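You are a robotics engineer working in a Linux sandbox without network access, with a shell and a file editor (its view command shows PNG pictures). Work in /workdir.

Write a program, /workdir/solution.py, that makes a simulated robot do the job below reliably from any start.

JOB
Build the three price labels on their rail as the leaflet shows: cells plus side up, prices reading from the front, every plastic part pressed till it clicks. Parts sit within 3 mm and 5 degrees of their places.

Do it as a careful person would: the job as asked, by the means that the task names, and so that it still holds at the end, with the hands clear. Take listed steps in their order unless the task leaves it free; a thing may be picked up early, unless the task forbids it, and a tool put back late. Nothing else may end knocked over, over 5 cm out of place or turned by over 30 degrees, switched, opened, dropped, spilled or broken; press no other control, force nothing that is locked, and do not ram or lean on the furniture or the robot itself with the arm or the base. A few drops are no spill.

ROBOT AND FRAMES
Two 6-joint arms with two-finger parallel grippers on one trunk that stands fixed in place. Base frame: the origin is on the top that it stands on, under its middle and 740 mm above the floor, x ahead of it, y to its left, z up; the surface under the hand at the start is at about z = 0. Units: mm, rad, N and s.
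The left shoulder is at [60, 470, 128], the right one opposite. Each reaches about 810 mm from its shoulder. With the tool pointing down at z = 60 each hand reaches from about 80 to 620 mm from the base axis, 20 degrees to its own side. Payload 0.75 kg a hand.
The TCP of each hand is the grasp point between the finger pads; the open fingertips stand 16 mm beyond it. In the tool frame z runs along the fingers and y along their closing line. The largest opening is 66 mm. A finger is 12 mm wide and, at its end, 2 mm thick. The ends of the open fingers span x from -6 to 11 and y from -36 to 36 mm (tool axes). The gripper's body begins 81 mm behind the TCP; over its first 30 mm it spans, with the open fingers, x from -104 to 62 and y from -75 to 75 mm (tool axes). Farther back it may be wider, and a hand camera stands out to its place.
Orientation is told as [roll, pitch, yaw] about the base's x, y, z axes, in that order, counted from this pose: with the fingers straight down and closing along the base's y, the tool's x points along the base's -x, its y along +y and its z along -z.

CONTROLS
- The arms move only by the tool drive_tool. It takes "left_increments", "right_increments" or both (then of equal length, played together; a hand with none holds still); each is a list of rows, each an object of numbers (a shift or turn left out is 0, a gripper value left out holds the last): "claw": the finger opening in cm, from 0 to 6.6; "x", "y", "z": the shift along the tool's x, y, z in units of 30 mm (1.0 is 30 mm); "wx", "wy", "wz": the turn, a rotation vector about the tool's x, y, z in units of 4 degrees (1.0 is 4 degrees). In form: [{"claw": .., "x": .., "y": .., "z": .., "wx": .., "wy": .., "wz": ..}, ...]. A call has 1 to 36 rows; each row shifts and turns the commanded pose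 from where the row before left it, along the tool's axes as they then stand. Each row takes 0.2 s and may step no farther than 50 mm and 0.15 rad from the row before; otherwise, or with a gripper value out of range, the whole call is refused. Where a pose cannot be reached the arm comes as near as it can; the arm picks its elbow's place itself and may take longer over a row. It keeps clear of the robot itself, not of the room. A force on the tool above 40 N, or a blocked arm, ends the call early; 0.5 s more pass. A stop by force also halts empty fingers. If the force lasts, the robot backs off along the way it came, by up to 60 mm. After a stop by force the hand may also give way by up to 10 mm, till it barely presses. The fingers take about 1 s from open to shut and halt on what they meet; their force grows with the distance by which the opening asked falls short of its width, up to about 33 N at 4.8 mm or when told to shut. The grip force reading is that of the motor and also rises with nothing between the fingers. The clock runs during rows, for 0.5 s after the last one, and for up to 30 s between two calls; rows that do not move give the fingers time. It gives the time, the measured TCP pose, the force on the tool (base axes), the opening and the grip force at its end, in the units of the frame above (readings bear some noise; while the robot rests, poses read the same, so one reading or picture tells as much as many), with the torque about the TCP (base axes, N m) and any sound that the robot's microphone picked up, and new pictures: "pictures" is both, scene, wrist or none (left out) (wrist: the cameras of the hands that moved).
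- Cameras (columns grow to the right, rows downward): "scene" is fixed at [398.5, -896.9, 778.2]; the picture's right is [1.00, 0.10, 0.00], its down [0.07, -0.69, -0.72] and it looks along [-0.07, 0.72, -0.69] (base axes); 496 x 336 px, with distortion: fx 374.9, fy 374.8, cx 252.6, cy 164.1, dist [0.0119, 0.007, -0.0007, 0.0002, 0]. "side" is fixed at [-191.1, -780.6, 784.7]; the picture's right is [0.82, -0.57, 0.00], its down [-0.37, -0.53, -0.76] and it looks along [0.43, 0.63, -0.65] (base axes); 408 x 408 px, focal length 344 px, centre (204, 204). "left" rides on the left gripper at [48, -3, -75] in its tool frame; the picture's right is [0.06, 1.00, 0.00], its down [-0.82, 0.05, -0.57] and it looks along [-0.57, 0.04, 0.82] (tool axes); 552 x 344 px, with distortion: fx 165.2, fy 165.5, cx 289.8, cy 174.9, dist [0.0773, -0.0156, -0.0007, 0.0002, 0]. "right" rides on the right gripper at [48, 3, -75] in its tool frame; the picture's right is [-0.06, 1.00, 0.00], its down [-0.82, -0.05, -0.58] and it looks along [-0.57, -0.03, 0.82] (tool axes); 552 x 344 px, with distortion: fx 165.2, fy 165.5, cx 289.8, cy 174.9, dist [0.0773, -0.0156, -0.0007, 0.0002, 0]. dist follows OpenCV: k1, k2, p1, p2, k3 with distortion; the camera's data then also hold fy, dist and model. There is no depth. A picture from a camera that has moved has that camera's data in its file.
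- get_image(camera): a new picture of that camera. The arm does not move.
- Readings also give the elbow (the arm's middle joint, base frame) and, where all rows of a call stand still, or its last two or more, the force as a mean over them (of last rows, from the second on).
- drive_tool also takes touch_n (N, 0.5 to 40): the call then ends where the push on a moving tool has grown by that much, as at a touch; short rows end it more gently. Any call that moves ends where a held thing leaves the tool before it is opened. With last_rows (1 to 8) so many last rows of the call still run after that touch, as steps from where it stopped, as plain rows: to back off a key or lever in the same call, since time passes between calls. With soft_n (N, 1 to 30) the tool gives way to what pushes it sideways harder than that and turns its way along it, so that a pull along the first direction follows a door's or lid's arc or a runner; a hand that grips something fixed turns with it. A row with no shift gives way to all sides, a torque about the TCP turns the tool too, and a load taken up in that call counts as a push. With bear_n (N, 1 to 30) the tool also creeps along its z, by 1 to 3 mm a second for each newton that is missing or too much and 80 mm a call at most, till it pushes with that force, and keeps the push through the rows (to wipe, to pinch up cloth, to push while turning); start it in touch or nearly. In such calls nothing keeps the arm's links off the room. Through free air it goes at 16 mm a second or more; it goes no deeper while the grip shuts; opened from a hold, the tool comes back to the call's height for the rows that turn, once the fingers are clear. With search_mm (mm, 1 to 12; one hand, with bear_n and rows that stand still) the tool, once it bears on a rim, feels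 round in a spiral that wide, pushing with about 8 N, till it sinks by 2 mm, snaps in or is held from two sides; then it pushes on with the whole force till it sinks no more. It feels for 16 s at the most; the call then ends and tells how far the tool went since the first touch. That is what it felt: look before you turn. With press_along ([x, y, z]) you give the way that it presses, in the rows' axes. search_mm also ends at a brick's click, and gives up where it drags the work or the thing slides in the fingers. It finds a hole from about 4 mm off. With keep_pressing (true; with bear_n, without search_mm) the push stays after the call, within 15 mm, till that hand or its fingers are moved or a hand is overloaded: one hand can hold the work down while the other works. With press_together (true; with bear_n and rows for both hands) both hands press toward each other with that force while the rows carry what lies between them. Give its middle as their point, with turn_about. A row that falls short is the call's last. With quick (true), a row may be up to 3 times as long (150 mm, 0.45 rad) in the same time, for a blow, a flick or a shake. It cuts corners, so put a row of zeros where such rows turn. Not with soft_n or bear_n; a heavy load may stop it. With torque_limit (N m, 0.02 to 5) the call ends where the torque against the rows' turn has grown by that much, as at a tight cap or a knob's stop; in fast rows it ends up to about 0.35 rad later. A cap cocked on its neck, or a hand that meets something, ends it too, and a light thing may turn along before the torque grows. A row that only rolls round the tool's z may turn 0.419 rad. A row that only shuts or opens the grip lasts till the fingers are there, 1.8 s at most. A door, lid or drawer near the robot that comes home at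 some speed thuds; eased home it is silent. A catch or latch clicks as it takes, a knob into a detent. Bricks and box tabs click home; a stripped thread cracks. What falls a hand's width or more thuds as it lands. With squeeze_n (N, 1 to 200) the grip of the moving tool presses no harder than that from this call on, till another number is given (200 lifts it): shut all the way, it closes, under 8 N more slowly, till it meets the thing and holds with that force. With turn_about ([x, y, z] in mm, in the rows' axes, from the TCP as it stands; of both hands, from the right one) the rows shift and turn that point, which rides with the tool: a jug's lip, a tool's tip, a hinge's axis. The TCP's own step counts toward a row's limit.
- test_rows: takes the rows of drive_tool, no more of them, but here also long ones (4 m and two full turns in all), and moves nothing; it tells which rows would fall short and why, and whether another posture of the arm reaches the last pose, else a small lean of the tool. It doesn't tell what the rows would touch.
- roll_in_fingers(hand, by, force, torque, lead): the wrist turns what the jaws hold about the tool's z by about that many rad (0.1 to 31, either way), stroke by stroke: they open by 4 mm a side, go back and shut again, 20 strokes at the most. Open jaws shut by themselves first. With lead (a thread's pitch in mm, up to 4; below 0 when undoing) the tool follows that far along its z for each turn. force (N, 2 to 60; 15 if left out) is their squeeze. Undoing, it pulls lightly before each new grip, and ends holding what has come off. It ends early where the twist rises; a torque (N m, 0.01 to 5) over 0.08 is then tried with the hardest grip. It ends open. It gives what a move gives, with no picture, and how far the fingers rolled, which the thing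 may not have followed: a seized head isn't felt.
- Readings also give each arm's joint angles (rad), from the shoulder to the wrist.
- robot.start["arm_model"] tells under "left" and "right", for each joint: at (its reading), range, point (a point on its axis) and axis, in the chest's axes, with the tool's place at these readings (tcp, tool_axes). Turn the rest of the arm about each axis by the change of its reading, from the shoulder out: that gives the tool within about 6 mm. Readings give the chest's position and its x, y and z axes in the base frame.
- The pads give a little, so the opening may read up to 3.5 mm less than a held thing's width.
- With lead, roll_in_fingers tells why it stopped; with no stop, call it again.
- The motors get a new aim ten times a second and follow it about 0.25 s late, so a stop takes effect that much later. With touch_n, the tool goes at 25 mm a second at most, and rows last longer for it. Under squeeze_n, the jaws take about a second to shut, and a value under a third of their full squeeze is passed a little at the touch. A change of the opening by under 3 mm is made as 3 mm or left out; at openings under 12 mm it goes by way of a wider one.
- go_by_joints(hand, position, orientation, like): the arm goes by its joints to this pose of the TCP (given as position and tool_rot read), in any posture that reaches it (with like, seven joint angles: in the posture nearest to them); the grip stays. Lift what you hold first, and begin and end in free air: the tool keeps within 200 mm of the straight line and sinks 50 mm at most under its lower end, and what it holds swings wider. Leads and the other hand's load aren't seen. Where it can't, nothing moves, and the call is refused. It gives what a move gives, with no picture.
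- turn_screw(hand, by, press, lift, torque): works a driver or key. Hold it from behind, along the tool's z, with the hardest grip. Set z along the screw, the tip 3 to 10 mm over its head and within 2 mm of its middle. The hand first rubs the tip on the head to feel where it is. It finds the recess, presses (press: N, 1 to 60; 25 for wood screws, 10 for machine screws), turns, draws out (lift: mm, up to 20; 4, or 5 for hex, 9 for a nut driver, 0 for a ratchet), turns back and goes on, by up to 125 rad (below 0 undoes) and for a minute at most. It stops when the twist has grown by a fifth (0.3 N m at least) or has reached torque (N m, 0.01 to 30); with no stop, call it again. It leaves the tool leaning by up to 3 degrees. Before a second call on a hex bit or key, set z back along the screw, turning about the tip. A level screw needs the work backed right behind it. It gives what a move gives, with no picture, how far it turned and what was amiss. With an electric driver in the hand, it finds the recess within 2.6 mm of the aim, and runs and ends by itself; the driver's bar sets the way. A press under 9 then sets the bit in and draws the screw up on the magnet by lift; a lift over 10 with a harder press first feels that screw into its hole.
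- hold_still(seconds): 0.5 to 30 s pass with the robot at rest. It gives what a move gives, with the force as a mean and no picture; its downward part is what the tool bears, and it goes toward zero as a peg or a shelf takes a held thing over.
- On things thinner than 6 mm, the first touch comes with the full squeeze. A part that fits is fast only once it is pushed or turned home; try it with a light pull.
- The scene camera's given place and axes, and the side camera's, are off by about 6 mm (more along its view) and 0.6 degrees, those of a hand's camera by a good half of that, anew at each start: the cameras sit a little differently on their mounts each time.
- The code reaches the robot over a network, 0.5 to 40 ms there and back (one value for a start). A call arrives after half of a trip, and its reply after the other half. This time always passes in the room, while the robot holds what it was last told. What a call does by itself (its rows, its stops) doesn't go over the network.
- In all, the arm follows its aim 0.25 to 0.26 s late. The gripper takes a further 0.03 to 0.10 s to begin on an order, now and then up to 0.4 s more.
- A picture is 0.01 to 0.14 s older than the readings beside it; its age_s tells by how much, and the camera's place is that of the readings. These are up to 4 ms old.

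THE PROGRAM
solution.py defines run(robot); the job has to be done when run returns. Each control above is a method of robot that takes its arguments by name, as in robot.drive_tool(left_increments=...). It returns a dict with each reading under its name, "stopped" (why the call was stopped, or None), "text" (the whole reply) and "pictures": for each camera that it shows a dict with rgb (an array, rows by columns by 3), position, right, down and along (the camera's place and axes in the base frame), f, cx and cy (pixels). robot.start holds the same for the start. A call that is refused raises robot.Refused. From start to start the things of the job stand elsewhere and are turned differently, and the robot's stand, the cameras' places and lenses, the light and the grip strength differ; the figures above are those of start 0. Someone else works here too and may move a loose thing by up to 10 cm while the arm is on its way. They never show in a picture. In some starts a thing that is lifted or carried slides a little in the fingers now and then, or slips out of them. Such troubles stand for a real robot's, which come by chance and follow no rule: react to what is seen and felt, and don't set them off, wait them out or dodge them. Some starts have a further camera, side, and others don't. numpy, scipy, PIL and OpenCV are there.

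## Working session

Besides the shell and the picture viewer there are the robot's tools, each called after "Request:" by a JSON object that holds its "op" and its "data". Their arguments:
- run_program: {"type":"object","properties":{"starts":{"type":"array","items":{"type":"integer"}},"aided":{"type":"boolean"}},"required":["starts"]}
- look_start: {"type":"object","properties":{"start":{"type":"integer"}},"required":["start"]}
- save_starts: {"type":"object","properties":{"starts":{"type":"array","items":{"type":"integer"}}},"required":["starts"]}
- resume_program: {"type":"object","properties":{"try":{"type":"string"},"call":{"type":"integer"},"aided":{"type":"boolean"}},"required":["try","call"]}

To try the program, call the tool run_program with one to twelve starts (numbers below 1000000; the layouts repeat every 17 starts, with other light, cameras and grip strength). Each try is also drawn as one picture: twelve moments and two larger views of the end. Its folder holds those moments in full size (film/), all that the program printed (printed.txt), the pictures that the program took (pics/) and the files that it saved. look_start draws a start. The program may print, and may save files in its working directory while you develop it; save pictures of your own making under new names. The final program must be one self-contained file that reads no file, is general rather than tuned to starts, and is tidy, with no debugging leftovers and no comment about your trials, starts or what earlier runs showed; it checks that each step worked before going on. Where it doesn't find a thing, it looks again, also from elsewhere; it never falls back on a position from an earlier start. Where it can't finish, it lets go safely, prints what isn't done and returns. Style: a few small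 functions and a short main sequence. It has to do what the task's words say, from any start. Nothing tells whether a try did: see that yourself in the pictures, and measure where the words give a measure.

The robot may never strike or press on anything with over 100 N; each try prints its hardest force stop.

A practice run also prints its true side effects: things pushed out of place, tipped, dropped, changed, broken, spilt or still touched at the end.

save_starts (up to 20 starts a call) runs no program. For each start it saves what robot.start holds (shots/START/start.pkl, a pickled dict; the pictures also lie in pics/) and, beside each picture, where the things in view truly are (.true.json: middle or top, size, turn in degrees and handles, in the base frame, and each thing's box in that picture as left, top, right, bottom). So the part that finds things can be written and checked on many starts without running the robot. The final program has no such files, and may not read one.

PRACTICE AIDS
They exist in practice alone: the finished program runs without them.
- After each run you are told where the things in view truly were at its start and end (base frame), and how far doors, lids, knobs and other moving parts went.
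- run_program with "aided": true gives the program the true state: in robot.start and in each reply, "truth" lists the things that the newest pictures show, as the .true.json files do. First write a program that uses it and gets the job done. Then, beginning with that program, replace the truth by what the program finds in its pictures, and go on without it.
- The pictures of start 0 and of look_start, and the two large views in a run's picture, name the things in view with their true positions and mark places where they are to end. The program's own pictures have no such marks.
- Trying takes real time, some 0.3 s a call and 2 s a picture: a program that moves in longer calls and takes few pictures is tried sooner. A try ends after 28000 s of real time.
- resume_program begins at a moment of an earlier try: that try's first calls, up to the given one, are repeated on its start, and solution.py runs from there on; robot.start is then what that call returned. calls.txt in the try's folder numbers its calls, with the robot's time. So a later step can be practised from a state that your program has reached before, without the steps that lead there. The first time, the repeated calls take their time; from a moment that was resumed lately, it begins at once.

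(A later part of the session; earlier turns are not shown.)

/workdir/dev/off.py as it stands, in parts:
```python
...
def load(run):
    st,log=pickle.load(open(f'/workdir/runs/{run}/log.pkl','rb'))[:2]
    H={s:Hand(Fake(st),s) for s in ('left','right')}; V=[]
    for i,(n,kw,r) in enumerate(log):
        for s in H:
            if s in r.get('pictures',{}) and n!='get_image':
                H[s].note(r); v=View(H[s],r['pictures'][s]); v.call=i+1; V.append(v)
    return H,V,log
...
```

```bash
cd /workdir; cat dev/src/d_bench.py dev/src/e_job.py
```

```text
# ---------------------------------------------------------------- the table

SURVEY = np.array([(330, 450, 250, 0, -0.25, 0), (300, 450, 250, 0, 0.1, 0), (220, 450, 250, 0, 0.35, 0),
                   (150, 260, 200, 0, 0.1, 0), (190, 170, 250, -0.2, 0.25, 0), (260, 120, 250, -0.3, 0, 0),
                   (360, 140, 250, -0.2, -0.3, 0)])
ROOM, VOXEL = (np.arange(-480, 481, 12), np.arange(-900, 901, 12), np.arange(0, 270, 22)), np.array([12, 12, 22])
BODY = np.vstack([lattice((-108, -25, 58), (-75, 0, 75), [-97]), lattice([0], (-55, 55), [-45]),
                  lattice((-45, 45), (-33, 33), [5])])
FOOTPRINT = lattice(range(-40, 41, 16), range(-50, 51, 20), [0])
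LEANS = np.arange(-3, 4) * 0.15
WORLD = np.eye(4)


def grasp(kind, turn, lean):
    """The tool in a part's frame: closing across it, turned about the upright, leaning along it."""
    return flat(0, 0, kind.grip + 5 * abs(np.sin(lean)), np.pi / 2 + turn) @ DOWN @ pose(r=(0, lean, 0))


def sample(grid, points):
    return ndimage.map_coordinates(grid, np.moveaxis((points - lattice(*[r[:1] for r in ROOM])) / VOXEL, -1, 0),
                                   order=1, mode='nearest')


class Bench:
    """What is known of the table: where parts lie, what is built, and where there is free room."""

    def __init__(self, robot):
        self.hands = [Hand(robot, side) for side in ('left', 'right')]
        self.leads, self.built, self.surveys = {kind.name: [] for kind in KINDS}, [], 0
        self.free = np.zeros([len(r) for r in ROOM], bool)
        self.seen, self.clutter, self.active = self.free.copy(), self.free * 0.0, None

    # ---- looking

    def align(self, view):
        """Corrects the arm's model by the rail, if the picture shows it well."""
        hand, fits = view.hand, []
        solids = self.built + ([(hand.here() @ inv(hand.hold), hand.load.shape)] if hand.load else [])
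        if hand.sightings:
            fits.append(view.best_fit(RAIL, WORLD, (2, 2, 2, 0.008, 0.008, 0.008), 3, solids=solids))
        if not (fits and fits[0].share > 0.8):
            fits += [view.best_fit(RAIL, T, (8, 8, 12, 0.05, 0.05, 0.02), 10, (12, 8, 5, 3, 2, 2), solids)
                     for T in view.rails()]
        rail = max(fits, key=lambda fit: fit.count, default=None)
        view.railfit = rail
        if rail and rail.count > 150 and rail.share > 0.62:
            hand.calibrate(view, rail)
            return True
        return False

    def look(self, hand):
        view = hand.look()
        view.aligned = self.align(view)
        return view

    def map_room(self, views):
        """Room is free where the table was seen through it; clutter is what stands up from the rest."""
        for view in views:
            self.free |= view.shows(view.masks['table'], WORLD, lattice(*ROOM)).reshape(self.free.shape)
            self.seen |= view.shows(view.clear, WORLD, lattice(*ROOM)).reshape(self.free.shape)
        solid = self.seen & ~self.free
        solid[np.ix_(abs(ROOM[0] + 5) < 60, abs(ROOM[1]) < 210)] = False
        for i in range(1, solid.shape[2]):
            solid[..., i] = ndimage.binary_dilation(solid[..., i - 1]) & ~self.free[..., i]
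        solid[..., :2] = solid[..., 2:3]
        self.clutter = ndimage.gaussian_filter(solid * 1.0, (1.2, 1.2, 0.5))

    def loose(self, view, kind, heights, tilt=0.005):
        """The parts in a picture that are not yet built in."""
        return [fit for fit in view.find(kind, heights, tilt)
                if not any(solid is kind.shape and apart(T, fit.pose) < 15 for T, solid in self.built)]

    def gather(self, views):
        """Notes the parts that were seen well, or several times."""
        for kind in KINDS:
            fits = [fit for view in views for fit in self.loose(view, kind, [16 * (kind is COIN_CELL)])]
            self.leads[kind.name] = leads = []
            for fit in sorted(fits, key=lambda fit: -fit.count * fit.share ** 3):
                support = sum(other.share - 0.5 for other in fits if apart(fit.pose, other.pose) < 20)
                if support > 0.27 and all(apart(fit.pose, T) > 25 for T in leads):
                    leads.append(fit.pose)

    def scan(self, hand):
        """Pictures of one side of the table, each time from other places."""
        views, rng = [], np.random.default_rng(self.surveys)
        for place in SURVEY:
            if self.surveys:
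                place = place + rng.uniform(-1, 1, 6) * (40, 60, 20, 0.1, 0.1, 0.9) - (0, 0, 40, 0, 0, 0)
            place = place * (1, hand.sign, 1, hand.sign, 1, 1)
            with suppress(Trouble):
                self.travel(hand, hand.base() @ pose(place[:3], place[3:]) @ DOWN, 240)
                views.append(hand.look())
        if not hand.sightings and hand.calibrate_mount(views):
            for view in views:
                view.interpret()
                self.align(view)
                hand.fix = WORLD
            for y, yaw in ((80, 0), (120, -1.5)) if hand.sightings else ():
                self.travel(hand, hand.in_reach(flat(-20, hand.sign * y, 100, hand.sign * yaw) @ DOWN), 100)
                views.append(self.look(hand))
        return views

    def survey(self):
        views = [view for hand in self.hands for view in self.scan(hand)]
        self.surveys += 1
        if not all(hand.sightings for hand in self.hands):
            raise Trouble('the rail was not found')
        for view in views:
            view.hand.fix = WORLD
            view.interpret()
        self.map_room(views)
        self.gather(views)
        self.views = views

    # ---- planning

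    def danger(self, T):
        return sample(self.clutter, apply(T, BODY)).sum(-1)

    def strain(self, hand, T):
        """The cost of tool poses: the arm stretched, the wrist rolled far, the hand near something."""
        arm = hand.arm(T)
        reach = norm(arm + (0, 0, 15), axis=-1)
        square = (arm[..., 0] * T[..., 1, 1] - arm[..., 1] * T[..., 0, 1]) / norm(arm[..., :2], axis=-1)
        return (np.interp(reach, (150, 230, 560, REACH, REACH + 1), (3, 0, 0, 1, 100))
                + np.interp(square, (-0.97, -0.9, 1), (100, 0.6, 0)) + self.danger(T))

    def way(self, hand, goal, least=0):
        """The joint angles along the safest, lowest route that the arm can follow."""
        routes = [(height / 25 + abs(bulge) / 50, *hand.route(goal, max(least, height), bulge))
                  for height in (60, 120, 200) for bulge in (0, -60, -130, 60)]
        for _, poses, q in sorted(routes, key=lambda route: route[0] + self.danger(route[1]).sum())[:6]:
            path, miss = hand.solve(poses, q)
            if miss.max() < 2 and hand.can_follow(path):
                return path

    def spots(self):
        """Free places on the table where a part can be set down."""
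        x, y, yaw = lattice(range(-260, 200, 20), range(-300, 301, 25), np.arange(12) * np.pi / 6).T
        places = pose(np.c_[x, y, 0 * x], np.outer(yaw, (0, 0, 1)))
        return places[sample(self.free * 1.0, apply(places, FOOTPRINT)).min(-1) > 0.9]

    def plan(self, kind, T, seat):
        """The hand and hold for a part, and its seat, or else a spot from which the seat can be reached."""
        turns = np.arange(4) * np.pi / 2 if kind is END_CAP else (0, np.pi)
        grips = list(product(self.hands, turns, LEANS))
        seats = [seat @ flat(yaw=turn) for turn in kind.turns]
        places = np.array([T, *seats, *self.spots()])
        cost = np.array([self.strain(hand, places @ grasp(kind, turn, lean)) + 8 * lean ** 2 + abs(lean)
                         for hand, turn, lean in grips])
        ends = np.s_[1:1 + len(seats)]
        cost[[abs(np.sin(turn)) > 0.5 for _, turn, _ in grips], ends] = 100
        onward = (cost + cost[:, ends].min(1, keepdims=True)).min(0) + 5 + apart(places, T) / 400
        onward[0], onward[ends] = 100, 0
        total = cost[:, :1] + cost + onward
        for _ in range(40):
            i, j = np.unravel_index(total.argmin(), total.shape)
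            hand, hold = grips[i][0], grasp(kind, *grips[i][1:])
            if total[i, j] >= 100:
                break
            if self.way(hand, T @ hold) is None:
                total[i] = 100
            elif self.way(hand, places[j] @ hold) is None:
                total[i, apart(places, places[j]) < 30] = 100
            else:
                print('  plan', kind.name, hand.side, np.round(grips[i][1:], 2), 'seat' if j <= len(seats) else places[j][:2, 3], round(total[i, j], 1))
                return hand, hold, places[j]
        raise Trouble('it is out of reach')

    # ---- moving

    def travel(self, hand, goal, least=0):
        if self.active is not hand:
            self.park()
        self.active, hand.fix = hand, WORLD
        hand.reset_aim()
        path = self.way(hand, goal, least)
        if path is None:
            raise Trouble('there is no clear way')
        hand.follow(path)

    def park(self):
        if self.active:
            self.travel(self.active, self.active.base() @ flat(250, self.active.sign * 470, 250) @ DOWN, 240)


# ---------------------------------------------------------------- the job

def nearest_turn(kind, T, like):
    """Of the poses that a part shows alike, the one most like the given one."""
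    if kind is COIN_CELL:
        return flat(*T[:3, 3])
    return min((T @ flat(yaw=turn) for turn in kind.turns), key=lambda U: abs(gap(like, U)[5]))


def sight(bench, hand, kind, lead):
    """Looks for a part where it was last seen, and notes what lies there now."""
    view = bench.look(hand)
    found = [nearest_turn(kind, fit.pose, lead) for fit in bench.loose(view, kind, (0, 15, 28), 0.03)
             if apart(fit.pose, lead) < 160]
    bench.leads[kind.name] = found + [T for T in bench.leads[kind.name]
                                      if all(apart(T, U) > 22 for U in (lead, *found))]
    trace('sight', view, kind, found, lead)
    for T in found:
        if apart(T, lead) < 20 and abs(gap(lead, T)[5]) < 0.2:
            return T
    raise Trouble('it is not as it was last seen')


def check_hold(bench, hand):
    """Sees how the part sits in the fingers now."""
    view = bench.look(hand)
    doubt = abs(inv(hand.hold[:3, :3].T) @ np.array([(3, 0.4, 2), (0.01, 0.05, 0.01)]).T).T.ravel()
    fit = view.best_fit(hand.load.shape, hand.here() @ inv(hand.hold), doubt, 4, (6, 4, 3, 2, 1.5))
    trace('hold', view, hand.load, [fit.pose], hand.here() @ inv(hand.hold), fit)
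    if hand.opening < 15 or fit.share < 0.45:
        raise Trouble('it is not held well')
    hand.hold = inv(fit.pose) @ hand.here()


def take(bench, kind, seat):
    """Picks up a part. Returns the hand, and the place that the part is to go to."""
    if not bench.leads[kind.name]:
        bench.survey()
    if not bench.leads[kind.name]:
        raise Trouble('it was not found')
    lead = max(bench.leads[kind.name], key=lambda T: T[1, 3])
    hand, hold, goal = bench.plan(kind, lead, seat)
    bench.travel(hand, hand.in_reach(above(lead @ hold, 60)))
    T = sight(bench, hand, kind, lead)
    hand.straight(hand.in_reach(above(T @ hold, 24)))
    T = sight(bench, hand, kind, T)
    hand.settle(above(T @ hold, max(0, 1 - (T @ hold)[2, 3]) * (kind is COIN_CELL)))
    hand.grip(True)
    hand.load, hand.hold = kind, inv(T) @ hand.here()
    hand.hold = pose(-hand.hold[:3, 1] * (hand.hold[:3, 1] @ hand.hold[:3, 3])) @ hand.hold
    hand.rise(40)
    check_hold(bench, hand)
    bench.leads[kind.name] = [U for U in bench.leads[kind.name] if apart(T, U) > 22]
    return hand, goal


def let_go(hand):
    hand.relax()
    hand.grip(False)
    hand.load = None
    hand.rise(45)


def set_down(bench, hand, spot):
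    """Puts the held part on the table."""
    bench.travel(hand, hand.in_reach(above(spot @ hand.hold, 30)))
    check_hold(bench, hand)
    hand.settle(above(spot @ hand.hold, 9), 2)
    hand.lower(spot @ hand.hold, -6, 3)
    bench.leads[hand.load.name].append(spot)
    let_go(hand)


def insert(bench, hand, seat):
    """Feels the held part into its seat, presses it home unless it is a cell, and lets go."""
    bench.travel(hand, hand.in_reach(above(seat @ hand.hold, 28)))
    for _ in range(4):
        check_hold(bench, hand)
        hand.settle(above(seat @ hand.hold, 12))
        check_hold(bench, hand)
        hand.settle(above(seat @ hand.hold, 10), 0.6)
        hand.clicked = False
        if hand.load is COIN_CELL:
            left = hand.lower(seat @ hand.hold, 0.3, 4); home = left < 2.3
        else:
            left = hand.lower(seat @ hand.hold, 2.8, 8); home = left < 4.5 and hand.press()
        print('  lowered', round(left, 1), home, fmt(seat, hand.here() @ inv(hand.hold)), hand.reply[hand.side + '_force'])
        if home:
            return let_go(hand)
        hand.relax()
        hand.rise(25)
    raise Trouble('it does not go in')


def check_seat(bench, hand, kind, seat):
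    """Sees that the part sits in its place, and returns how."""
    bench.built.append((seat, kind.shape))
    view = bench.look(hand)
    bench.built.pop()
    fit = view.fit(kind.shape, seat, (1.5, 1.5, 1.5, 0.02, 0.02, 0.02))
    trace('seat', view, kind, [fit.pose], seat, fit)
    return fit.pose


def install(bench, kind, seat):
    for _ in range(4):
        try:
            hand, goal = take(bench, kind, seat)
            if apart(goal, seat) > 1:
                set_down(bench, hand, goal)
                continue
            insert(bench, hand, goal)
            check_seat(bench, hand, kind, goal)
            bench.built.append((seat, kind.shape))
            return True
        except Trouble as why:
            print(f'{kind.name}: {why}')
            if bench.active.load:
                raise
    return False


def steps():
    backs = {colour: flat(0, y, BAR_TOP - BACK_CHANNEL) for colour, y in SLOTS.items()}
    return ([(BACKS[colour], T) for colour, T in backs.items()]
            + [(COIN_CELL, T @ flat(0, y, BACK_FLOOR)) for T in backs.values() for y in (WELL_Y, -WELL_Y)]
            + [(DISPLAYS[colour], above(T, BACK_FLOOR)) for colour, T in backs.items()]
            + [(END_CAP, flat(0, y, BAR_TOP)) for y in (POST_Y, -POST_Y)])


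def main(robot, first=0, last=14, bench=None):
    if bench is None:
        bench = Bench(robot)
        for bench.active in bench.hands:
            bench.park()
        bench.survey()
        checkpoint(robot, bench, 'survey')
    for i, (kind, seat) in list(enumerate(steps()))[first:last]:
        print('STEP', i, kind.name)
        install(bench, kind, seat)
        bench.views = None
        checkpoint(robot, bench, 's%d' % (i + 1))
    bench.park()
```

```bash
cd /workdir; cat dev/src/b_see.py; cat dev/rec.py; cat solution.py; cat dev/build.sh
```

```text
# ---------------------------------------------------------------- seeing

Fit = namedtuple('Fit', 'pose share count info')
GREY = 0.14 + 0.08j
HUES = {'blue': (0.25, 90, 155), 'pink': (0.15, 10, 60), 'red': (0.2, -30, 10), 'orange': (0.25, -85, -35)}


def finger(opening, side):
    """The inner corners of a fingertip, and the edges that run back from them."""
    y = opening / 2 - 0.1
    return np.array([[12.9, y + 19.7, -40], [5, y + 2, 0], [5, y, 0], [-5, y, 0], [-19.4, y + 4, -40]]) * (1, side, 1)


def pixel_rays(pic):
    K = np.array([[pic['f'], 0, pic['cx']], [0, pic['fy'], pic['cy']], [0, 0, 1]])
    h, w = pic['rgb'].shape[:2]
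    xy = cv2.undistortPointsIter(lattice(range(h), range(w))[:, None, ::-1].copy(), K, np.array(pic['dist']),
                                 None, None, (3, 20, 1e-3))
    return np.dstack([xy.reshape(h, w, 2), np.ones((h, w))]).astype(np.float32)


class View:
    """A picture of a hand's camera, sorted by colour, and the place that it was taken from."""

    def __init__(self, hand, pic):
        self.hand, self.pic, self.q, self.opening = hand, pic, hand.q, hand.opening
        self.rgb = pic['rgb'].astype(np.float32)
        self.interpret()

    def interpret(self):
        self.place = self.hand.tool(self.q) @ self.hand.mount
        self.clear = cv2.erode(np.uint8(~self.fingers()), np.ones((5, 5), np.uint8)) > 0
        rgb = cv2.GaussianBlur(self.rgb, (0, 0), 0.6) + 8
        r, g, b = rgb[:150:3, ::3][self.clear[:150:3, ::3]].T
        green = (g > 70) & (r < 0.93 * g) & (r > 0.7 * g) & (b < 1.05 * g)
        if green.sum() > 100:
            self.hand.table = np.median(np.c_[r / g, g / g, b / g][green], 0) * np.median(g[green])
        tone = np.log(rgb / self.hand.table)
        tint = tone[..., 0] - tone[..., 1] + 1j * (tone[..., 2] - tone[..., 1])
        light, vivid, hue = tone.max(2), abs(tint - GREY), np.angle(tint - GREY, deg=True)
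        masks = {name: (light > -0.7) & (vivid > least) & (low < hue) & (hue < high)
                 for name, (least, low, high) in HUES.items()}
        masks.update(black=(light < -0.7) | (light < -0.1) & (vivid < 0.075), white=(light > 0.12) & (vivid < 0.13),
                     table=(abs(light) < 0.7) & (abs(tint + 0.02) < 0.1))
        self.masks = {name: mask & self.clear for name, mask in masks.items()}

    def fingers(self):
        eye, rays = self.hand.mount[:3, 3], self.hand.rays @ np.float32(self.hand.mount[:3, :3].T)
        covered = False
        for side in (-1, 1):
            back, outer, near, far, rear = finger(self.opening, side)
            knuckle = np.array([[20, side * 50, -60], [20, 0, -60]])
            edges = (back, outer), knuckle, (near, far), (far, rear)
            within = [rays @ np.float32(np.cross(a - eye, b - eye)) * side < 0 for a, b in edges]
            covered = covered | (within[0] | within[1]) & within[2] & within[3]
        return covered

    def project(self, T, points):
        P = apply(inv(self.place) @ T, points)
        x, y = (P[:, :2] / np.maximum(P[:, 2:], 1e-3)).T
        k1, k2, p1, p2, k3 = self.pic['dist']
        r2 = np.minimum(x * x + y * y, 4.5)
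        gain = 1 + r2 * (k1 + r2 * (k2 + r2 * k3))
        u, v = x * gain + 2 * p1 * x * y + p2 * (r2 + 2 * x * x), y * gain + p1 * (r2 + 2 * y * y) + 2 * p2 * x * y
        return np.c_[self.pic['f'] * u + self.pic['cx'], self.pic['fy'] * v + self.pic['cy']]

    def shows(self, mask, T, points):
        """Which of the points fall on the mask."""
        u, v = self.project(T, points).T
        inside = (u > 2) & (v > 2) & (u < mask.shape[1] - 3) & (v < mask.shape[0] - 3)
        inside[inside] = mask[np.int32(v[inside] + 0.5), np.int32(u[inside] + 0.5)]
        return inside

    def share(self, colour, T, points):
        """The share of the points in sight that have this colour."""
        return self.shows(self.masks[colour], T, points).sum() / max(1, self.shows(self.clear, T, points).sum())

    def blobs(self, colour, z):
        """The patches of a colour as rectangles at height z: pose, width and length."""
        for contour in cv2.findContours(np.uint8(self.masks[colour]), cv2.RETR_LIST, cv2.CHAIN_APPROX_NONE)[0]:
            rays = self.hand.rays[contour[:, 0, 1], contour[:, 0, 0]] @ self.place[:3, :3].T
            if len(rays) > 14 and rays[:, 2].max() < -0.1 and cv2.contourArea(contour, True) < 0:
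                xy = self.place[:2, 3] + rays[:, :2] * (z - self.place[2, 3]) / rays[:, 2:]
                centre, size, angle = cv2.minAreaRect(np.float32(xy))
                yield flat(*centre, 0, np.radians(angle + 90 * (size[0] > size[1]))), min(size), max(size)

    def in_sight(self, T, points, solids):
        seen = self.shows(self.clear, T, points)
        for place, solid in solids:
            P, eye = apply(inv(place) @ T, points), (inv(place) @ self.place)[:3, 3]
            for low, high in solid.boxes:
                t = np.sort([(low + 0.05 - P) / (eye - P + 1e-9), (high - 0.05 - P) / (eye - P + 1e-9)], 0)
                seen &= np.maximum(t[0].max(1), 0) > t[1].min(1)
        return seen

    def edges(self, at, normal, reach):
        """Offset and strength of the picture's best edge within reach of each pixel, along its normal."""
        s = np.arange(-reach - 1, reach + 1.01, 0.5)
        profile = 0
        for side in (-1, 0, 1):
            uv = np.float32((at + side * normal[:, ::-1] * (-1, 1))[:, None] + s[:, None] * normal[:, None])
            profile = profile + cv2.remap(self.rgb, uv, None, cv2.INTER_CUBIC, borderMode=cv2.BORDER_REPLICATE) / 3
        step, fine = (norm(p[:, 2:] - p[:, :-2], axis=2) for p in (profile, np.maximum(profile, 0) ** 1.7))
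        s, mid, rows = s[1:-1], step[:, 1:-1], np.arange(len(at))
        peak = (mid >= step[:, :-2]) & (mid > step[:, 2:]) & (mid > 4)
        i = 1 + (peak * np.sqrt(mid) * np.exp(-(s[1:-1] / reach) ** 2)).argmax(1)
        strength = step[rows, i] * peak.any(1)
        i = np.clip(i - 1 + np.argmax([fine[rows, i + k] for k in (-1, 0, 1)], 0), 1, len(s) - 2)
        a, b, c = (fine[rows, i + k] for k in (-1, 0, 1))
        return s[i] + np.clip((a - c) / 4 / np.minimum(a - 2 * b + c, -1e-6), -0.5, 0.5), strength

    def fit(self, model, guess, doubt, reaches=(5, 3, 2, 2), solids=(), start=None):
        """Moves a shape onto the picture's edges; doubt tells how far off the guess may be, axis by axis."""
        T, prior = guess if start is None else start, 1 / np.square(doubt)
        for reach in reaches:
            at = self.project(T, model.points)
            along = self.project(T, model.points + model.tangents * 0.1) - at
            use = self.in_sight(T, model.points, [(T, model), *solids]) & (norm(along, axis=1) > 0.015)
            if use.sum() < 10:
                return Fit(guess, 0, 0, np.zeros((6, 6)))
            P, normal = model.points[use], along[use, ::-1] * (-1, 1) / norm(along[use], axis=1)[:, None]
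            offset, strength = self.edges(at[use], normal, reach)
            found = (at[use] * normal).sum(1) + offset
            for _ in range(3):
                miss, *moved = ((self.project(T, P + d) * normal).sum(1) - found for d in np.eye(4, 3, -1) * 0.01)
                slope = (np.array(moved) - miss).T / 0.01
                J = np.c_[slope, np.cross(P, slope)]
                weight = np.minimum(strength / 20, 1) / (1 + (miss / max(0.3, reach / 5)) ** 2)
                info = J.T @ (J * weight[:, None])
                change = np.linalg.solve(info + np.diag(prior), -J.T @ (weight * miss) - prior * gap(guess, T))
                T = T @ pose(change[:3], change[3:])
        good = (abs(miss) < 0.8) & (strength > 0)
        return Fit(T, good.mean(), good.sum(), info)

    def best_fit(self, model, guess, doubt, tries=6, reaches=(8, 5, 3, 2, 2), solids=()):
        jolts = np.random.default_rng(0).normal(0, 0.7, (tries, 6)) * doubt * (np.arange(tries) > 0)[:, None]
        return max((self.fit(model, guess, doubt, reaches, solids, guess @ pose(j[:3], j[3:])) for j in jolts),
                   key=lambda f: f.count * f.share)

    def rails(self):
        """The rail, roughly, from its three colour strips."""
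        strips = [[T[:2, 3] for T, width, length in self.blobs(c, 4) if 4 < width < 20 and 55 < length < 105]
                  for c in SLOTS]
        for left, middle, right in product(*strips):
            d = left - right
            if 160 < norm(d) < 240 and norm((left + right) / 2 - middle) < 12:
                yield flat(*middle, 0, np.arctan2(-d[0], d[1])) @ flat(-STRIP_X)

    def shows_plus(self, T):
        """Whether a cell's face is even, but for a dark mark with four like arms."""
        middle, arms, rim = (ndimage.map_coordinates(self.rgb.mean(2), self.project(T, arc(r, 5)[0]).T[::-1], order=1)
                             for r in (1, 4.5, 9))
        return middle.mean() < 0.9 * np.median(rim) < rim.min() and abs(np.fft.fft(arms)[2]) < 0.35 * np.median(rim)

    def looks_like(self, kind, T):
        """Whether a fitted part has the colours of its kind."""
        def share(colour, xs, ys):
            return self.share(colour, T, lattice(xs, ys, kind.size[2:]))

        if kind.shape is CELL:
            return self.shows_plus(T)
        if kind.shape is CAP:
            return share('black', (-10, 0, 10), (-7, 0, 7)) > 0.7
        along = range(-32, 33, 4)
        if share(kind.colour, (-21, 21), along) < 0.6:
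            return False
        if kind.shape is BACK:
            return share(kind.colour, (-12, 12), (-33, 0, 33)) > 0.6
        return (share(kind.colour, (-12, -6, 0), along) < 0.2
                and share('red', (12, 15), along) > share('red', (-12, -15), along) + 0.15)

    def stands_alone(self, kind, T):
        """Whether a fitted part is mostly in sight, with other colours round it."""
        width, length, height = kind.size
        ring = np.vstack([P for P, _ in outline(box(width + 14, length + 14, 0, 0), 5)])
        ring = ring[self.in_sight(T, ring, [(T, kind.shape)])]
        return (self.shows(self.clear, T, kind.shape.points).mean() > 0.75
                and self.share(kind.colour, T, ring) < 0.25
                and (kind.shape is not CAP or self.share('table', T, ring) > 0.5))

    def find(self, kind, heights=(0,), tilt=0.005):
        """The parts of a kind that lie in this picture, at one of these heights."""
        width, length, height = kind.size
        for blob in zip(*[self.blobs(kind.colour, z + height * 0.7) for z in heights]):
            fits = []
            for z, (T, across, along) in zip(heights, blob):
                if 0.75 * width < across + 5 < width + 35 and 0.6 * length < along < length + 30:
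                    far = norm(T[:3, 3] - self.place[:3, 3])
                    doubt, reach = (4, 4, 2, tilt, tilt, 0.15), 2 + 600 / far
                    T = flat(*T[:2, 3]) if kind.shape is CELL else T
                    fits += [self.fit(kind.shape, T @ flat(0, 0, z, yaw), doubt, (reach, reach, 3, 2, 1.5))
                             for yaw in kind.yaws]
            fits = [f for f in fits if f.share > 0.55 and self.looks_like(kind, f.pose) and self.stands_alone(kind, f.pose)]
            yield from sorted(fits, key=lambda f: f.share)[-1:]
"""dev only: records the calls"""
import pickle, numpy as np, re, time
np.set_printoptions(precision=2,suppress=True,linewidth=200)
class Rec:
    def __init__(s,robot): s.robot=robot; s.start=robot.start; s.Refused=robot.Refused; s.log=[]; s.n0=0; s.first=robot.start
    def __getattr__(s,name):
        f=getattr(s.robot,name)
        def g(**kw):
            r=f(**kw); s.log.append((name,kw,r))
            extra=[l for l in r.get('text','').split('\n') if not re.match(r'(left|right)[_ ]|chest|time_s',l)]
            if extra and name!='test_rows': print('   #%d'%(s.n0+len(s.log)),name,' | '.join(extra)[:400])
            return r
        return g
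    def save(s): pickle.dump((s.start,s.log),open('log.pkl','wb'))
import copy,os
def checkpoint(robot,bench,name,**extra):
    hs=[(h.robot,h.rays) for h in bench.hands]
    for h in bench.hands: h.robot=h.rays=None
    n=getattr(robot,'n0',0)+len(robot.log)
    pickle.dump((bench,extra,n,getattr(robot,'first',robot.start)),open(f'ck_{name}.pkl','wb')); print('CHECKPOINT',name,n)
    for h,(a,b) in zip(bench.hands,hs): h.robot,h.rays=a,b
def restore(robot,run,name):
    import core
    bench,extra,robot.n0,robot.first=pickle.load(open(f'/workdir/runs/{run}/ck_{name}.pkl','rb'))
    for h in bench.hands: h.robot=robot; h.rays=core.pixel_rays(robot.first['pictures'][h.side]); h.note(robot.start)
    return bench,extra
def show(name,v,items,solids=(),scale=2):
    import off,cv2
    cv2.imwrite(name+'.png',off.draw(v,items,scale,solids))
def fmt(A,B):
    import core
    return core.gap(A,B)*[1,1,1,57.3,57.3,57.3]
NT=[0]
def trace(tag,v,kind,found,ref,fit=None):
    import core,off,cv2
    h=v.hand; n=h.robot.n0+len(h.robot.log); r=getattr(v,'railfit',None)
    rs=' rail %s %.2f/%d'%(fmt(np.eye(4),r.pose),r.share,r.count) if getattr(v,'aligned',0) else ' norail'+(' %.2f/%d'%(r.share,r.count) if r else '')
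    near=sorted(found,key=lambda T:core.apart(T,ref))[:1]
    print('  #%d'%n,tag,h.side[0],len(found),*[fmt(ref,T) for T in near],'%.2f/%d'%(fit.share,fit.count) if fit else '','w%.1f'%h.opening,rs)
    items=[(T,kind.shape,(0,255,0)) for T in found]+([(np.eye(4),core.RAIL,(0,0,255))] if getattr(v,'aligned',0) else [])
    cv2.imwrite('t%04d_%s.jpg'%(n,tag),off.draw(v,items,2,[(T,kind.shape) for T in found]))
    pickle.dump((tag,kind.name,found,ref,v.place,v.opening,v.pic,h.side,h.mount,h.table,h.hold),open('t%04d.pkl'%n,'wb'))
import sys
sys.path.insert(0,'/workdir/dev')
from core import *
from rec import *
def run(robot):
    R=Rec(robot)
    try: main(R,0,14)
    finally: R.save()
cd /workdir/dev; cat src/a_geo.py src/b_see.py src/c_hand.py src/d_bench.py src/e_job.py > core.py; echo "from rec import trace, fmt, checkpoint" >> core.py
```

```bash
cd /workdir; cat runs/020_start0/printed.txt | head -120; head -100 runs/020_start0/calls.txt | cut -c1-160
```

```text
CHECKPOINT survey 84
STEP 0 blue back
  plan blue back left [3.14 0.  ] seat 0.8
  #93 sight l 1 [-2.01  0.47 -1.85 -1.37 -0.42 -0.31]  w65.9  norail 0.88/103
  #95 sight l 1 [-0.01  0.42  1.02 -0.19  0.22  0.06]  w65.9  norail 0.59/24
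  #103 hold l 1 [-0.1   0.8   1.57  1.47 -0.02 -0.09] 0.86/235 w49.1  norail 0.79/56
  #107 hold l 1 [-0.04 -0.09 -0.08 -0.1   0.04  0.04] 0.85/232 w49.1  rail [-0.4  -0.61 -0.07 -0.04  0.33 -0.24] 0.97/426
  #117 hold l 1 [-0.01  0.01  0.   -0.03  0.04 -0.  ] 0.86/236 w49.1  rail [ 0.23 -0.1  -0.15 -0.03  0.14  0.1 ] 0.96/429
   #138 drive_tool heard: snap
  lowered 2.5 True [ 0.06 -0.31  0.59  0.46  0.27 -0.01] [0.7, -1.0, 21.8]
  #142 seat l 1 [ 0.16 -0.64 -0.84 -0.79 -0.07  0.  ] 0.91/278 w65.9  rail [ 0.05  0.44  0.32  0.03 -0.06  0.08] 0.98/551
CHECKPOINT s1 142
STEP 1 pink back
  plan pink back left [ 3.14 -0.45] seat 5.9
  #148 sight l 1 [-1.59  0.35  0.32 -0.28  0.23 -0.01]  w65.9  norail 0.00/0
  #150 sight l 1 [ 0.06 -1.94 -0.08  1.51  0.41 -0.09]  w65.9  norail 0.00/0
  #156 hold l 1 [-0.06  2.18  0.47 -1.22 -0.04  0.18] 0.85/234 w49.1  norail 0.00/0
  #160 hold l 1 [-0.01  0.14  0.05  0.18 -0.06  0.07] 0.84/232 w49.1  norail 0.94/145
  #162 hold l 1 [-0.01 -0.08 -0.06 -0.09 -0.05 -0.05] 0.85/234 w49.1  rail [-0.82 -0.7  -0.31 -0.02  0.22 -0.14] 0.95/222
   #187 drive_tool heard: snap
  lowered 2.6 True [ 0.13 -0.5   0.46  0.55  0.24 -0.08] [4.1, -9.3, 24.7]
  #191 seat l 1 [ 0.16 -0.28  0.27 -0.3  -0.04  0.02] 0.93/271 w65.9  rail [ 0.38  0.48  0.19 -0.07 -0.02 -0.05] 0.98/334
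CHECKPOINT s2 191
STEP 2 orange back
  plan orange back left [3.14 0.  ] [-160.  100.] 5.7
  #209 sight l 1 [-1.04 -0.73 -0.36 -0.25  0.19 -0.37]  w65.9  rail [-0.69 -0.01 -0.47  0.15  0.14 -0.14] 0.93/592
  #211 sight l 1 [-0.16 -0.15  0.22 -0.54 -0.21  0.05]  w65.9  rail [ 0.46 -0.4   0.13 -0.09  0.06 -0.01] 0.82/507
  #216 hold l 1 [-0.17 -0.14  0.81  0.52 -0.    0.03] 0.90/248 w49.1  rail [-0.36 -0.17 -0.02  0.07 -0.01 -0.01] 0.88/501
  #220 hold l 1 [-0.04  0.03  0.09  0.03  0.13 -0.04] 0.88/242 w49.1  norail 0.92/142
  plan orange back left [3.14 0.  ] [-160.  100.] 5.3
  #284 sight l 1 [-1.15  0.11 -0.69 -0.29  0.08  0.02]  w65.9  rail [ 0.31 -0.33  0.86 -0.15 -0.04 -0.04] 0.90/271
  #286 sight l 1 [ 0.41  0.26  0.17 -0.02  0.39 -0.03]  w65.9  rail [-0.32 -0.53  0.35  0.1  -0.12  0.01] 0.94/248
  #290 hold l 1 [-0.16  0.53  0.94  0.2   0.08  0.16] 0.85/235 w49.1  norail 0.86/139
  #294 hold l 1 [-0.04 -0.02 -0.05  0.    0.12 -0.  ] 0.88/243 w49.1  norail 0.94/148
  plan orange back left [3.14 0.  ] [-160.  100.] 5.3
  #360 sight l 1 [-0.38 -2.13 -0.73 -0.47  0.18  0.06]  w65.9  rail [ 0.36 -0.05  0.41 -0.13 -0.03 -0.01] 0.89/257
  #362 sight l 1 [0.11 0.28 0.76 0.38 0.29 0.03]  w65.9  rail [-0.25 -0.09  0.33  0.05 -0.12  0.08] 0.93/240
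  #368 hold l 1 [-0.19 -0.84  0.68 -0.24 -0.06 -0.34] 0.88/242 w49.1  norail 0.89/140
  #372 hold l 1 [-0.02  0.01 -0.02 -0.03 -0.   -0.04] 0.88/240 w49.1  norail 0.88/143
  plan orange back left [3.14 0.  ] [-160.  100.] 5.3
  #437 sight l 1 [ 0.51 -1.68 -0.7  -0.42  0.34  0.03]  w65.9  rail [ 0.05 -0.09  0.3  -0.04 -0.06 -0.  ] 0.88/248
  #439 sight l 1 [ 0.29  0.31  0.39  0.18 -0.02 -0.01]  w65.9  rail [-0.18 -0.43  0.54  0.09 -0.1  -0.01] 0.90/240
  #444 hold l 1 [-0.16  0.37  0.73  0.1   0.2   0.05] 0.88/241 w49.1  norail 0.84/138
  #448 hold l 1 [-0.05 -0.02 -0.05  0.    0.19 -0.01] 0.88/243 w49.1  norail 0.92/145
CHECKPOINT s3 464
STEP 3 cell
  plan cell left [3.14 0.  ] seat 0.1
  #470 sight l 4 [-0.65 -2.75 -1.01 -0.02  0.01  1.45]  w65.9  rail [-0.01  0.03  0.21  0.04  0.21  0.03] 0.92/593
  #472 sight l 3 [-0.28 -0.32 -0.64  0.    0.    0.  ]  w65.9  rail [-0.17 -0.25 -0.26 -0.07  0.19 -0.16] 0.88/536
  #477 hold l 1 [ 0.    0.02  0.35 -0.39 -0.02 -0.  ] 0.93/27 w23.0  rail [-0.04  0.11 -0.26 -0.01  0.26  0.11] 0.90/381
  #481 hold l 1 [-0.03 -0.   -0.13  0.01 -0.01  0.  ] 1.00/29 w23.0  rail [ 0.02 -0.54 -0.37 -0.09  0.04  0.01] 0.98/396
  #483 hold l 1 [-0.    0.03  0.14 -0.02 -0.02 -0.  ] 1.00/29 w23.0  rail [ 0.02  0.04 -0.03  0.01  0.02  0.05] 0.93/365
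  lowered 2.7 False [-0.03  0.63  2.68  0.58  0.08  0.22] [-4.0, 6.8, 1.5]
  #501 hold l 1 [ 0.02  0.05  0.09 -0.09 -0.03  0.  ] 1.00/29 w23.0  rail [ 0.06 -0.04  0.05  0.06 -0.03 -0.08] 0.96/393
  #505 hold l 1 [-0.02  0.01  0.02  0.19 -0.01 -0.  ] 1.00/29 w23.0  rail [ 0.   -0.08 -0.19 -0.04  0.05 -0.  ] 0.93/364
  lowered 3.0 False [-0.27 -0.18  3.05  0.28  0.19 -0.06] [-4.0, 6.0, 3.9]
  #524 hold l 1 [ 0.02  0.04  0.04 -0.07 -0.02  0.  ] 1.00/29 w23.0  rail [-0.19  0.33  0.27  0.02 -0.08  0.06] 0.97/394
  #527 hold l 1 [-0.02 -0.01 -0.    0.15 -0.02 -0.  ] 1.00/29 w23.0  rail [ 0.25 -0.05 -0.19  0.03  0.07 -0.06] 0.94/370
  lowered 5.2 False [-0.   -0.4   5.18 -0.01  0.02 -0.12] [-1.8, 3.2, 0.5]
  #542 hold l 1 [-0.   -0.02 -0.07 -0.1  -0.   -0.  ] 1.00/29 w23.0  rail [ 0.1   0.1  -0.04  0.07  0.01  0.01] 0.97/393
  #548 hold l 1 [-0.02  0.03  0.13  0.12 -0.   -0.  ] 1.00/28 w23.0  rail [-0.15 -0.35  0.24 -0.12  0.13  0.07] 0.93/366
  lowered 2.8 False [ 0.34  0.07  2.76  0.55  0.15 -0.06] [0.9, -0.9, 9.1]
cell: it does not go in
Traceback (most recent call last):
  File "solution.py", line 7, in run
    try: main(R,0,14)
         ~~~~^^^^^^^^
  File "/workdir/dev/core.py", line 887, in main
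    install(bench, kind, seat)
    ~~~~~~~^^^^^^^^^^^^^^^^^^^
  File "/workdir/dev/core.py", line 859, in install
    insert(bench, hand, goal)
    ~~~~~~^^^^^^^^^^^^^^^^^^^
  File "/workdir/dev/core.py", line 839, in insert
    raise Trouble('it does not go in')
core.Trouble: it does not go in
1 0.8 s go_by_joints
2 0.8 s test_rows
3 4.7 s drive_tool
4 5.5 s go_by_joints
5 5.5 s test_rows
6 9.2 s drive_tool
7 9.9 s go_by_joints
8 10.0 s test_rows
9 11.3 s drive_tool
10 12.0 s go_by_joints
11 12.1 s test_rows
12 13.8 s drive_tool
13 14.6 s drive_tool
14 15.3 s go_by_joints
15 15.4 s test_rows
16 17.3 s drive_tool
17 18.0 s drive_tool
18 18.8 s go_by_joints
19 18.8 s test_rows
20 20.5 s drive_tool
21 21.2 s drive_tool
22 22.0 s go_by_joints
23 22.0 s test_rows
24 24.9 s drive_tool
25 25.6 s drive_tool
26 26.4 s go_by_joints
27 26.4 s test_rows
28 28.5 s drive_tool
29 29.2 s drive_tool
30 30.0 s go_by_joints
31 30.0 s test_rows
32 31.7 s drive_tool
33 32.5 s drive_tool
34 33.2 s go_by_joints
35 33.2 s test_rows
36 35.1 s drive_tool
37 35.9 s drive_tool
38 37.5 s go_by_joints
39 37.6 s test_rows
40 40.3 s drive_tool
41 41.0 s drive_tool
42 41.9 s go_by_joints
43 41.9 s test_rows
44 46.0 s drive_tool
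45 46.8 s drive_tool
46 47.6 s go_by_joints
47 47.7 s test_rows
48 53.4 s drive_tool
49 54.1 s go_by_joints
50 54.2 s test_rows
51 55.9 s drive_tool
52 56.6 s drive_tool
53 57.4 s go_by_joints
54 57.4 s test_rows
55 59.3 s drive_tool
56 60.0 s drive_tool
57 60.8 s go_by_joints
58 60.8 s test_rows
59 62.5 s drive_tool
60 63.2 s drive_tool
61 64.0 s go_by_joints
62 64.0 s test_rows
63 66.9 s drive_tool
64 67.7 s drive_tool
65 68.4 s go_by_joints
66 68.4 s test_rows
67 70.5 s drive_tool
68 71.2 s drive_tool
69 72.0 s go_by_joints
70 72.0 s test_rows
71 73.8 s drive_tool
72 74.5 s drive_tool
73 75.2 s go_by_joints
74 75.2 s test_rows
75 77.2 s drive_tool
76 77.9 s drive_tool
77 79.5 s go_by_joints
78 79.6 s test_rows
79 81.9 s drive_tool
80 82.6 s drive_tool
81 83.5 s go_by_joints
82 83.5 s test_rows
83 87.6 s drive_tool
84 88.3 s drive_tool
85 94.8 s test_rows
86 94.8 s test_rows
87 95.6 s go_by_joints
88 95.6 s test_rows
89 100.7 s drive_tool
90 101.5 s go_by_joints
91 101.5 s test_rows
92 105.8 s drive_tool
93 106.5 s drive_tool
94 108.6 s drive_tool
95 109.3 s drive_tool
96 111.2 s drive_tool
97 112.1 s drive_tool
98 113.0 s drive_tool
99 113.9 s drive_tool
100 114.8 s drive_tool
```

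```bash
cd /workdir; cat > dev/v1.py <<'E'
import pickle,sys,numpy as np
np.set_printoptions(precision=2,suppress=True,linewidth=200)
st,log=pickle.load(open(f'runs/{sys.argv[1]}/log.pkl','rb'))
a,b=int(sys.argv[2]),int(sys.argv[3])
for i,(n,kw,r) in list(enumerate(log,1))[a-1:b]:
    if n=='test_rows': print(i,n,list(kw),r['text'][:200].replace('\n',' ')); continue
    print(i,n,kw.get('hand',[k+str(len(v)) for k,v in kw.items() if 'incr' in k]),'L',np.round(r['left_position']),'R',np.round(r['right_position']),r['stopped'])
E
python dev/v1.py 020_start0 1 12; python dev/v1.py 020_start0 76 93; python dev/v1.py 020_start0 191 210
```

```text
1 go_by_joints left L [332. 123. 242.] R [ 327. -130.  252.] None
2 test_rows ['left_increments'] every row is in reach
3 drive_tool ['left_increments17'] L [251. 470. 269.] R [ 327. -130.  252.] None
4 go_by_joints right L [251. 470. 269.] R [ 327. -130.  252.] None
5 test_rows ['right_increments'] every row is in reach
6 drive_tool ['right_increments16'] L [251. 470. 269.] R [ 252. -469.  270.] None
7 go_by_joints right L [251. 470. 269.] R [ 252. -469.  270.] None
8 test_rows ['right_increments'] every row is in reach
9 drive_tool ['right_increments4'] L [251. 470. 268.] R [ 254. -470.  265.] None
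10 go_by_joints left L [251. 470. 268.] R [ 254. -470.  266.] None
11 test_rows ['left_increments'] every row is in reach
12 drive_tool ['left_increments6'] L [329. 451. 265.] R [ 254. -470.  266.] None
76 drive_tool ['right_increments1'] L [249. 465. 275.] R [ 359. -144.  266.] None
77 go_by_joints right L [249. 465. 275.] R [ 359. -144.  266.] None
78 test_rows ['right_increments'] every row is in reach
79 drive_tool ['right_increments9'] L [249. 465. 275.] R [ 309. -187.  116.] None
80 drive_tool ['right_increments1'] L [249. 465. 275.] R [ 310. -186.  116.] None
81 go_by_joints right L [249. 466. 275.] R [ 310. -186.  116.] None
82 test_rows ['right_increments'] every row is in reach
83 drive_tool ['right_increments18'] L [249. 466. 275.] R [ 307. -225.  116.] None
84 drive_tool ['right_increments1'] L [249. 466. 275.] R [ 307. -225.  116.] None
85 test_rows ['left_increments'] every row is in reach
86 test_rows ['left_increments'] every row is in reach
87 go_by_joints right L [249. 466. 275.] R [ 307. -225.  116.] None
88 test_rows ['right_increments'] every row is in reach
89 drive_tool ['right_increments23'] L [249. 466. 275.] R [ 257. -465.  269.] None
90 go_by_joints left L [248. 465. 275.] R [ 257. -465.  269.] None
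91 test_rows ['left_increments'] every row is in reach
92 drive_tool ['left_increments19'] L [130. 112.  81.] R [ 257. -465.  268.] None
93 drive_tool ['left_increments1'] L [131. 112.  81.] R [ 257. -465.  268.] None
191 drive_tool ['left_increments1'] L [ 332. -107.   78.] R [ 257. -466.  268.] None
192 test_rows ['right_increments'] right hand would fall short: row 20, 21, 22, 23, 24, 25, 26, 27, 28, 29, 30 (row 20: the arm would meet the other arm; short by 22.0 mm and 0.052 rad; another posture of the arm reaches the last pose)
193 test_rows ['right_increments'] right hand would fall short: row 21, 22, 23, 24, 25, 26, 27, 28, 29, 30 (row 21: the arm would meet the other arm; short by 24.0 mm and 0.052 rad; another posture of the arm reaches the last pose)
194 test_rows ['right_increments'] right hand would fall short: row 20, 21, 22, 23, 24, 25, 26, 27, 28, 29, 30 (row 20: the arm would meet the other arm; short by 25.0 mm and 0.07 rad; another posture of the arm reaches the last pose)
195 test_rows ['right_increments'] right hand would fall short: row 22, 23, 24, 25, 26, 27, 28, 29, 30 (row 22: the arm would meet the other arm; short by 35.0 mm and 0.087 rad; another posture of the arm reaches the last pose)
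196 test_rows ['right_increments'] right hand would fall short: row 20, 21, 22, 23, 24, 25, 26, 27, 29, 30 (row 20: the arm would meet the other arm; short by 35.0 mm and 0.087 rad; another posture of the arm reaches the last pose)
197 test_rows ['right_increments'] right hand would fall short: row 20, 21, 22, 23, 24, 25, 26, 27, 28, 29, 30 (row 20: the arm would meet the other arm; short by 30.0 mm and 0.07 rad; another posture of the arm reaches the last pose)
198 test_rows ['right_increments'] right hand would fall short: row 21, 22, 23, 24, 25, 26, 27, 28, 29, 30 (row 21: the arm would meet the other arm; short by 36.0 mm and 0.052 rad; another posture of the arm reaches the last pose)
199 test_rows ['right_increments'] right hand would fall short: row 20, 21, 22, 23, 24, 25, 26, 27, 29, 30 (row 20: the arm would meet the other arm; short by 6.0 mm and 0.017 rad; another posture of the arm reaches the last pose)
200 test_rows ['right_increments'] right hand would fall short: row 20, 21, 22, 23, 24, 25, 26, 27, 28, 29, 30 (row 20: the arm would meet the other arm; short by 29.0 mm and 0.052 rad; another posture of the arm reaches the last pose)
201 test_rows ['right_increments'] right hand would fall short: row 20, 21, 22, 23, 24, 25, 26, 27, 28, 29, 30 (row 20: the arm would meet the other arm; short by 4.0 mm and 0.0 rad; another posture of the arm reaches the last pose)
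202 test_rows ['right_increments'] right hand would fall short: row 20, 21, 22, 23, 24, 25, 26, 27, 28, 29, 30 (row 20: the arm would meet the other arm; short by 11.0 mm and 0.017 rad; another posture of the arm reaches the last pose)
203 test_rows ['right_increments'] right hand would fall short: row 21, 22, 23, 24, 25, 26, 27, 28, 29, 30 (row 21: the arm would meet the other arm; short by 26.0 mm and 0.052 rad; another posture of the arm reaches the last pose)
204 test_rows ['left_increments'] every row is in reach
205 test_rows ['left_increments'] every row is in reach
206 go_by_joints left L [ 332. -106.   75.] R [ 257. -466.  268.] None
207 test_rows ['left_increments'] every row is in reach
208 drive_tool ['left_increments12'] L [259. 147.  86.] R [ 257. -466.  268.] None
209 drive_tool ['left_increments1'] L [259. 147.  86.] R [ 257. -466.  268.] None
210 drive_tool ['left_increments8'] L [260. 147.  48.] R [ 257. -466.  268.] None
```

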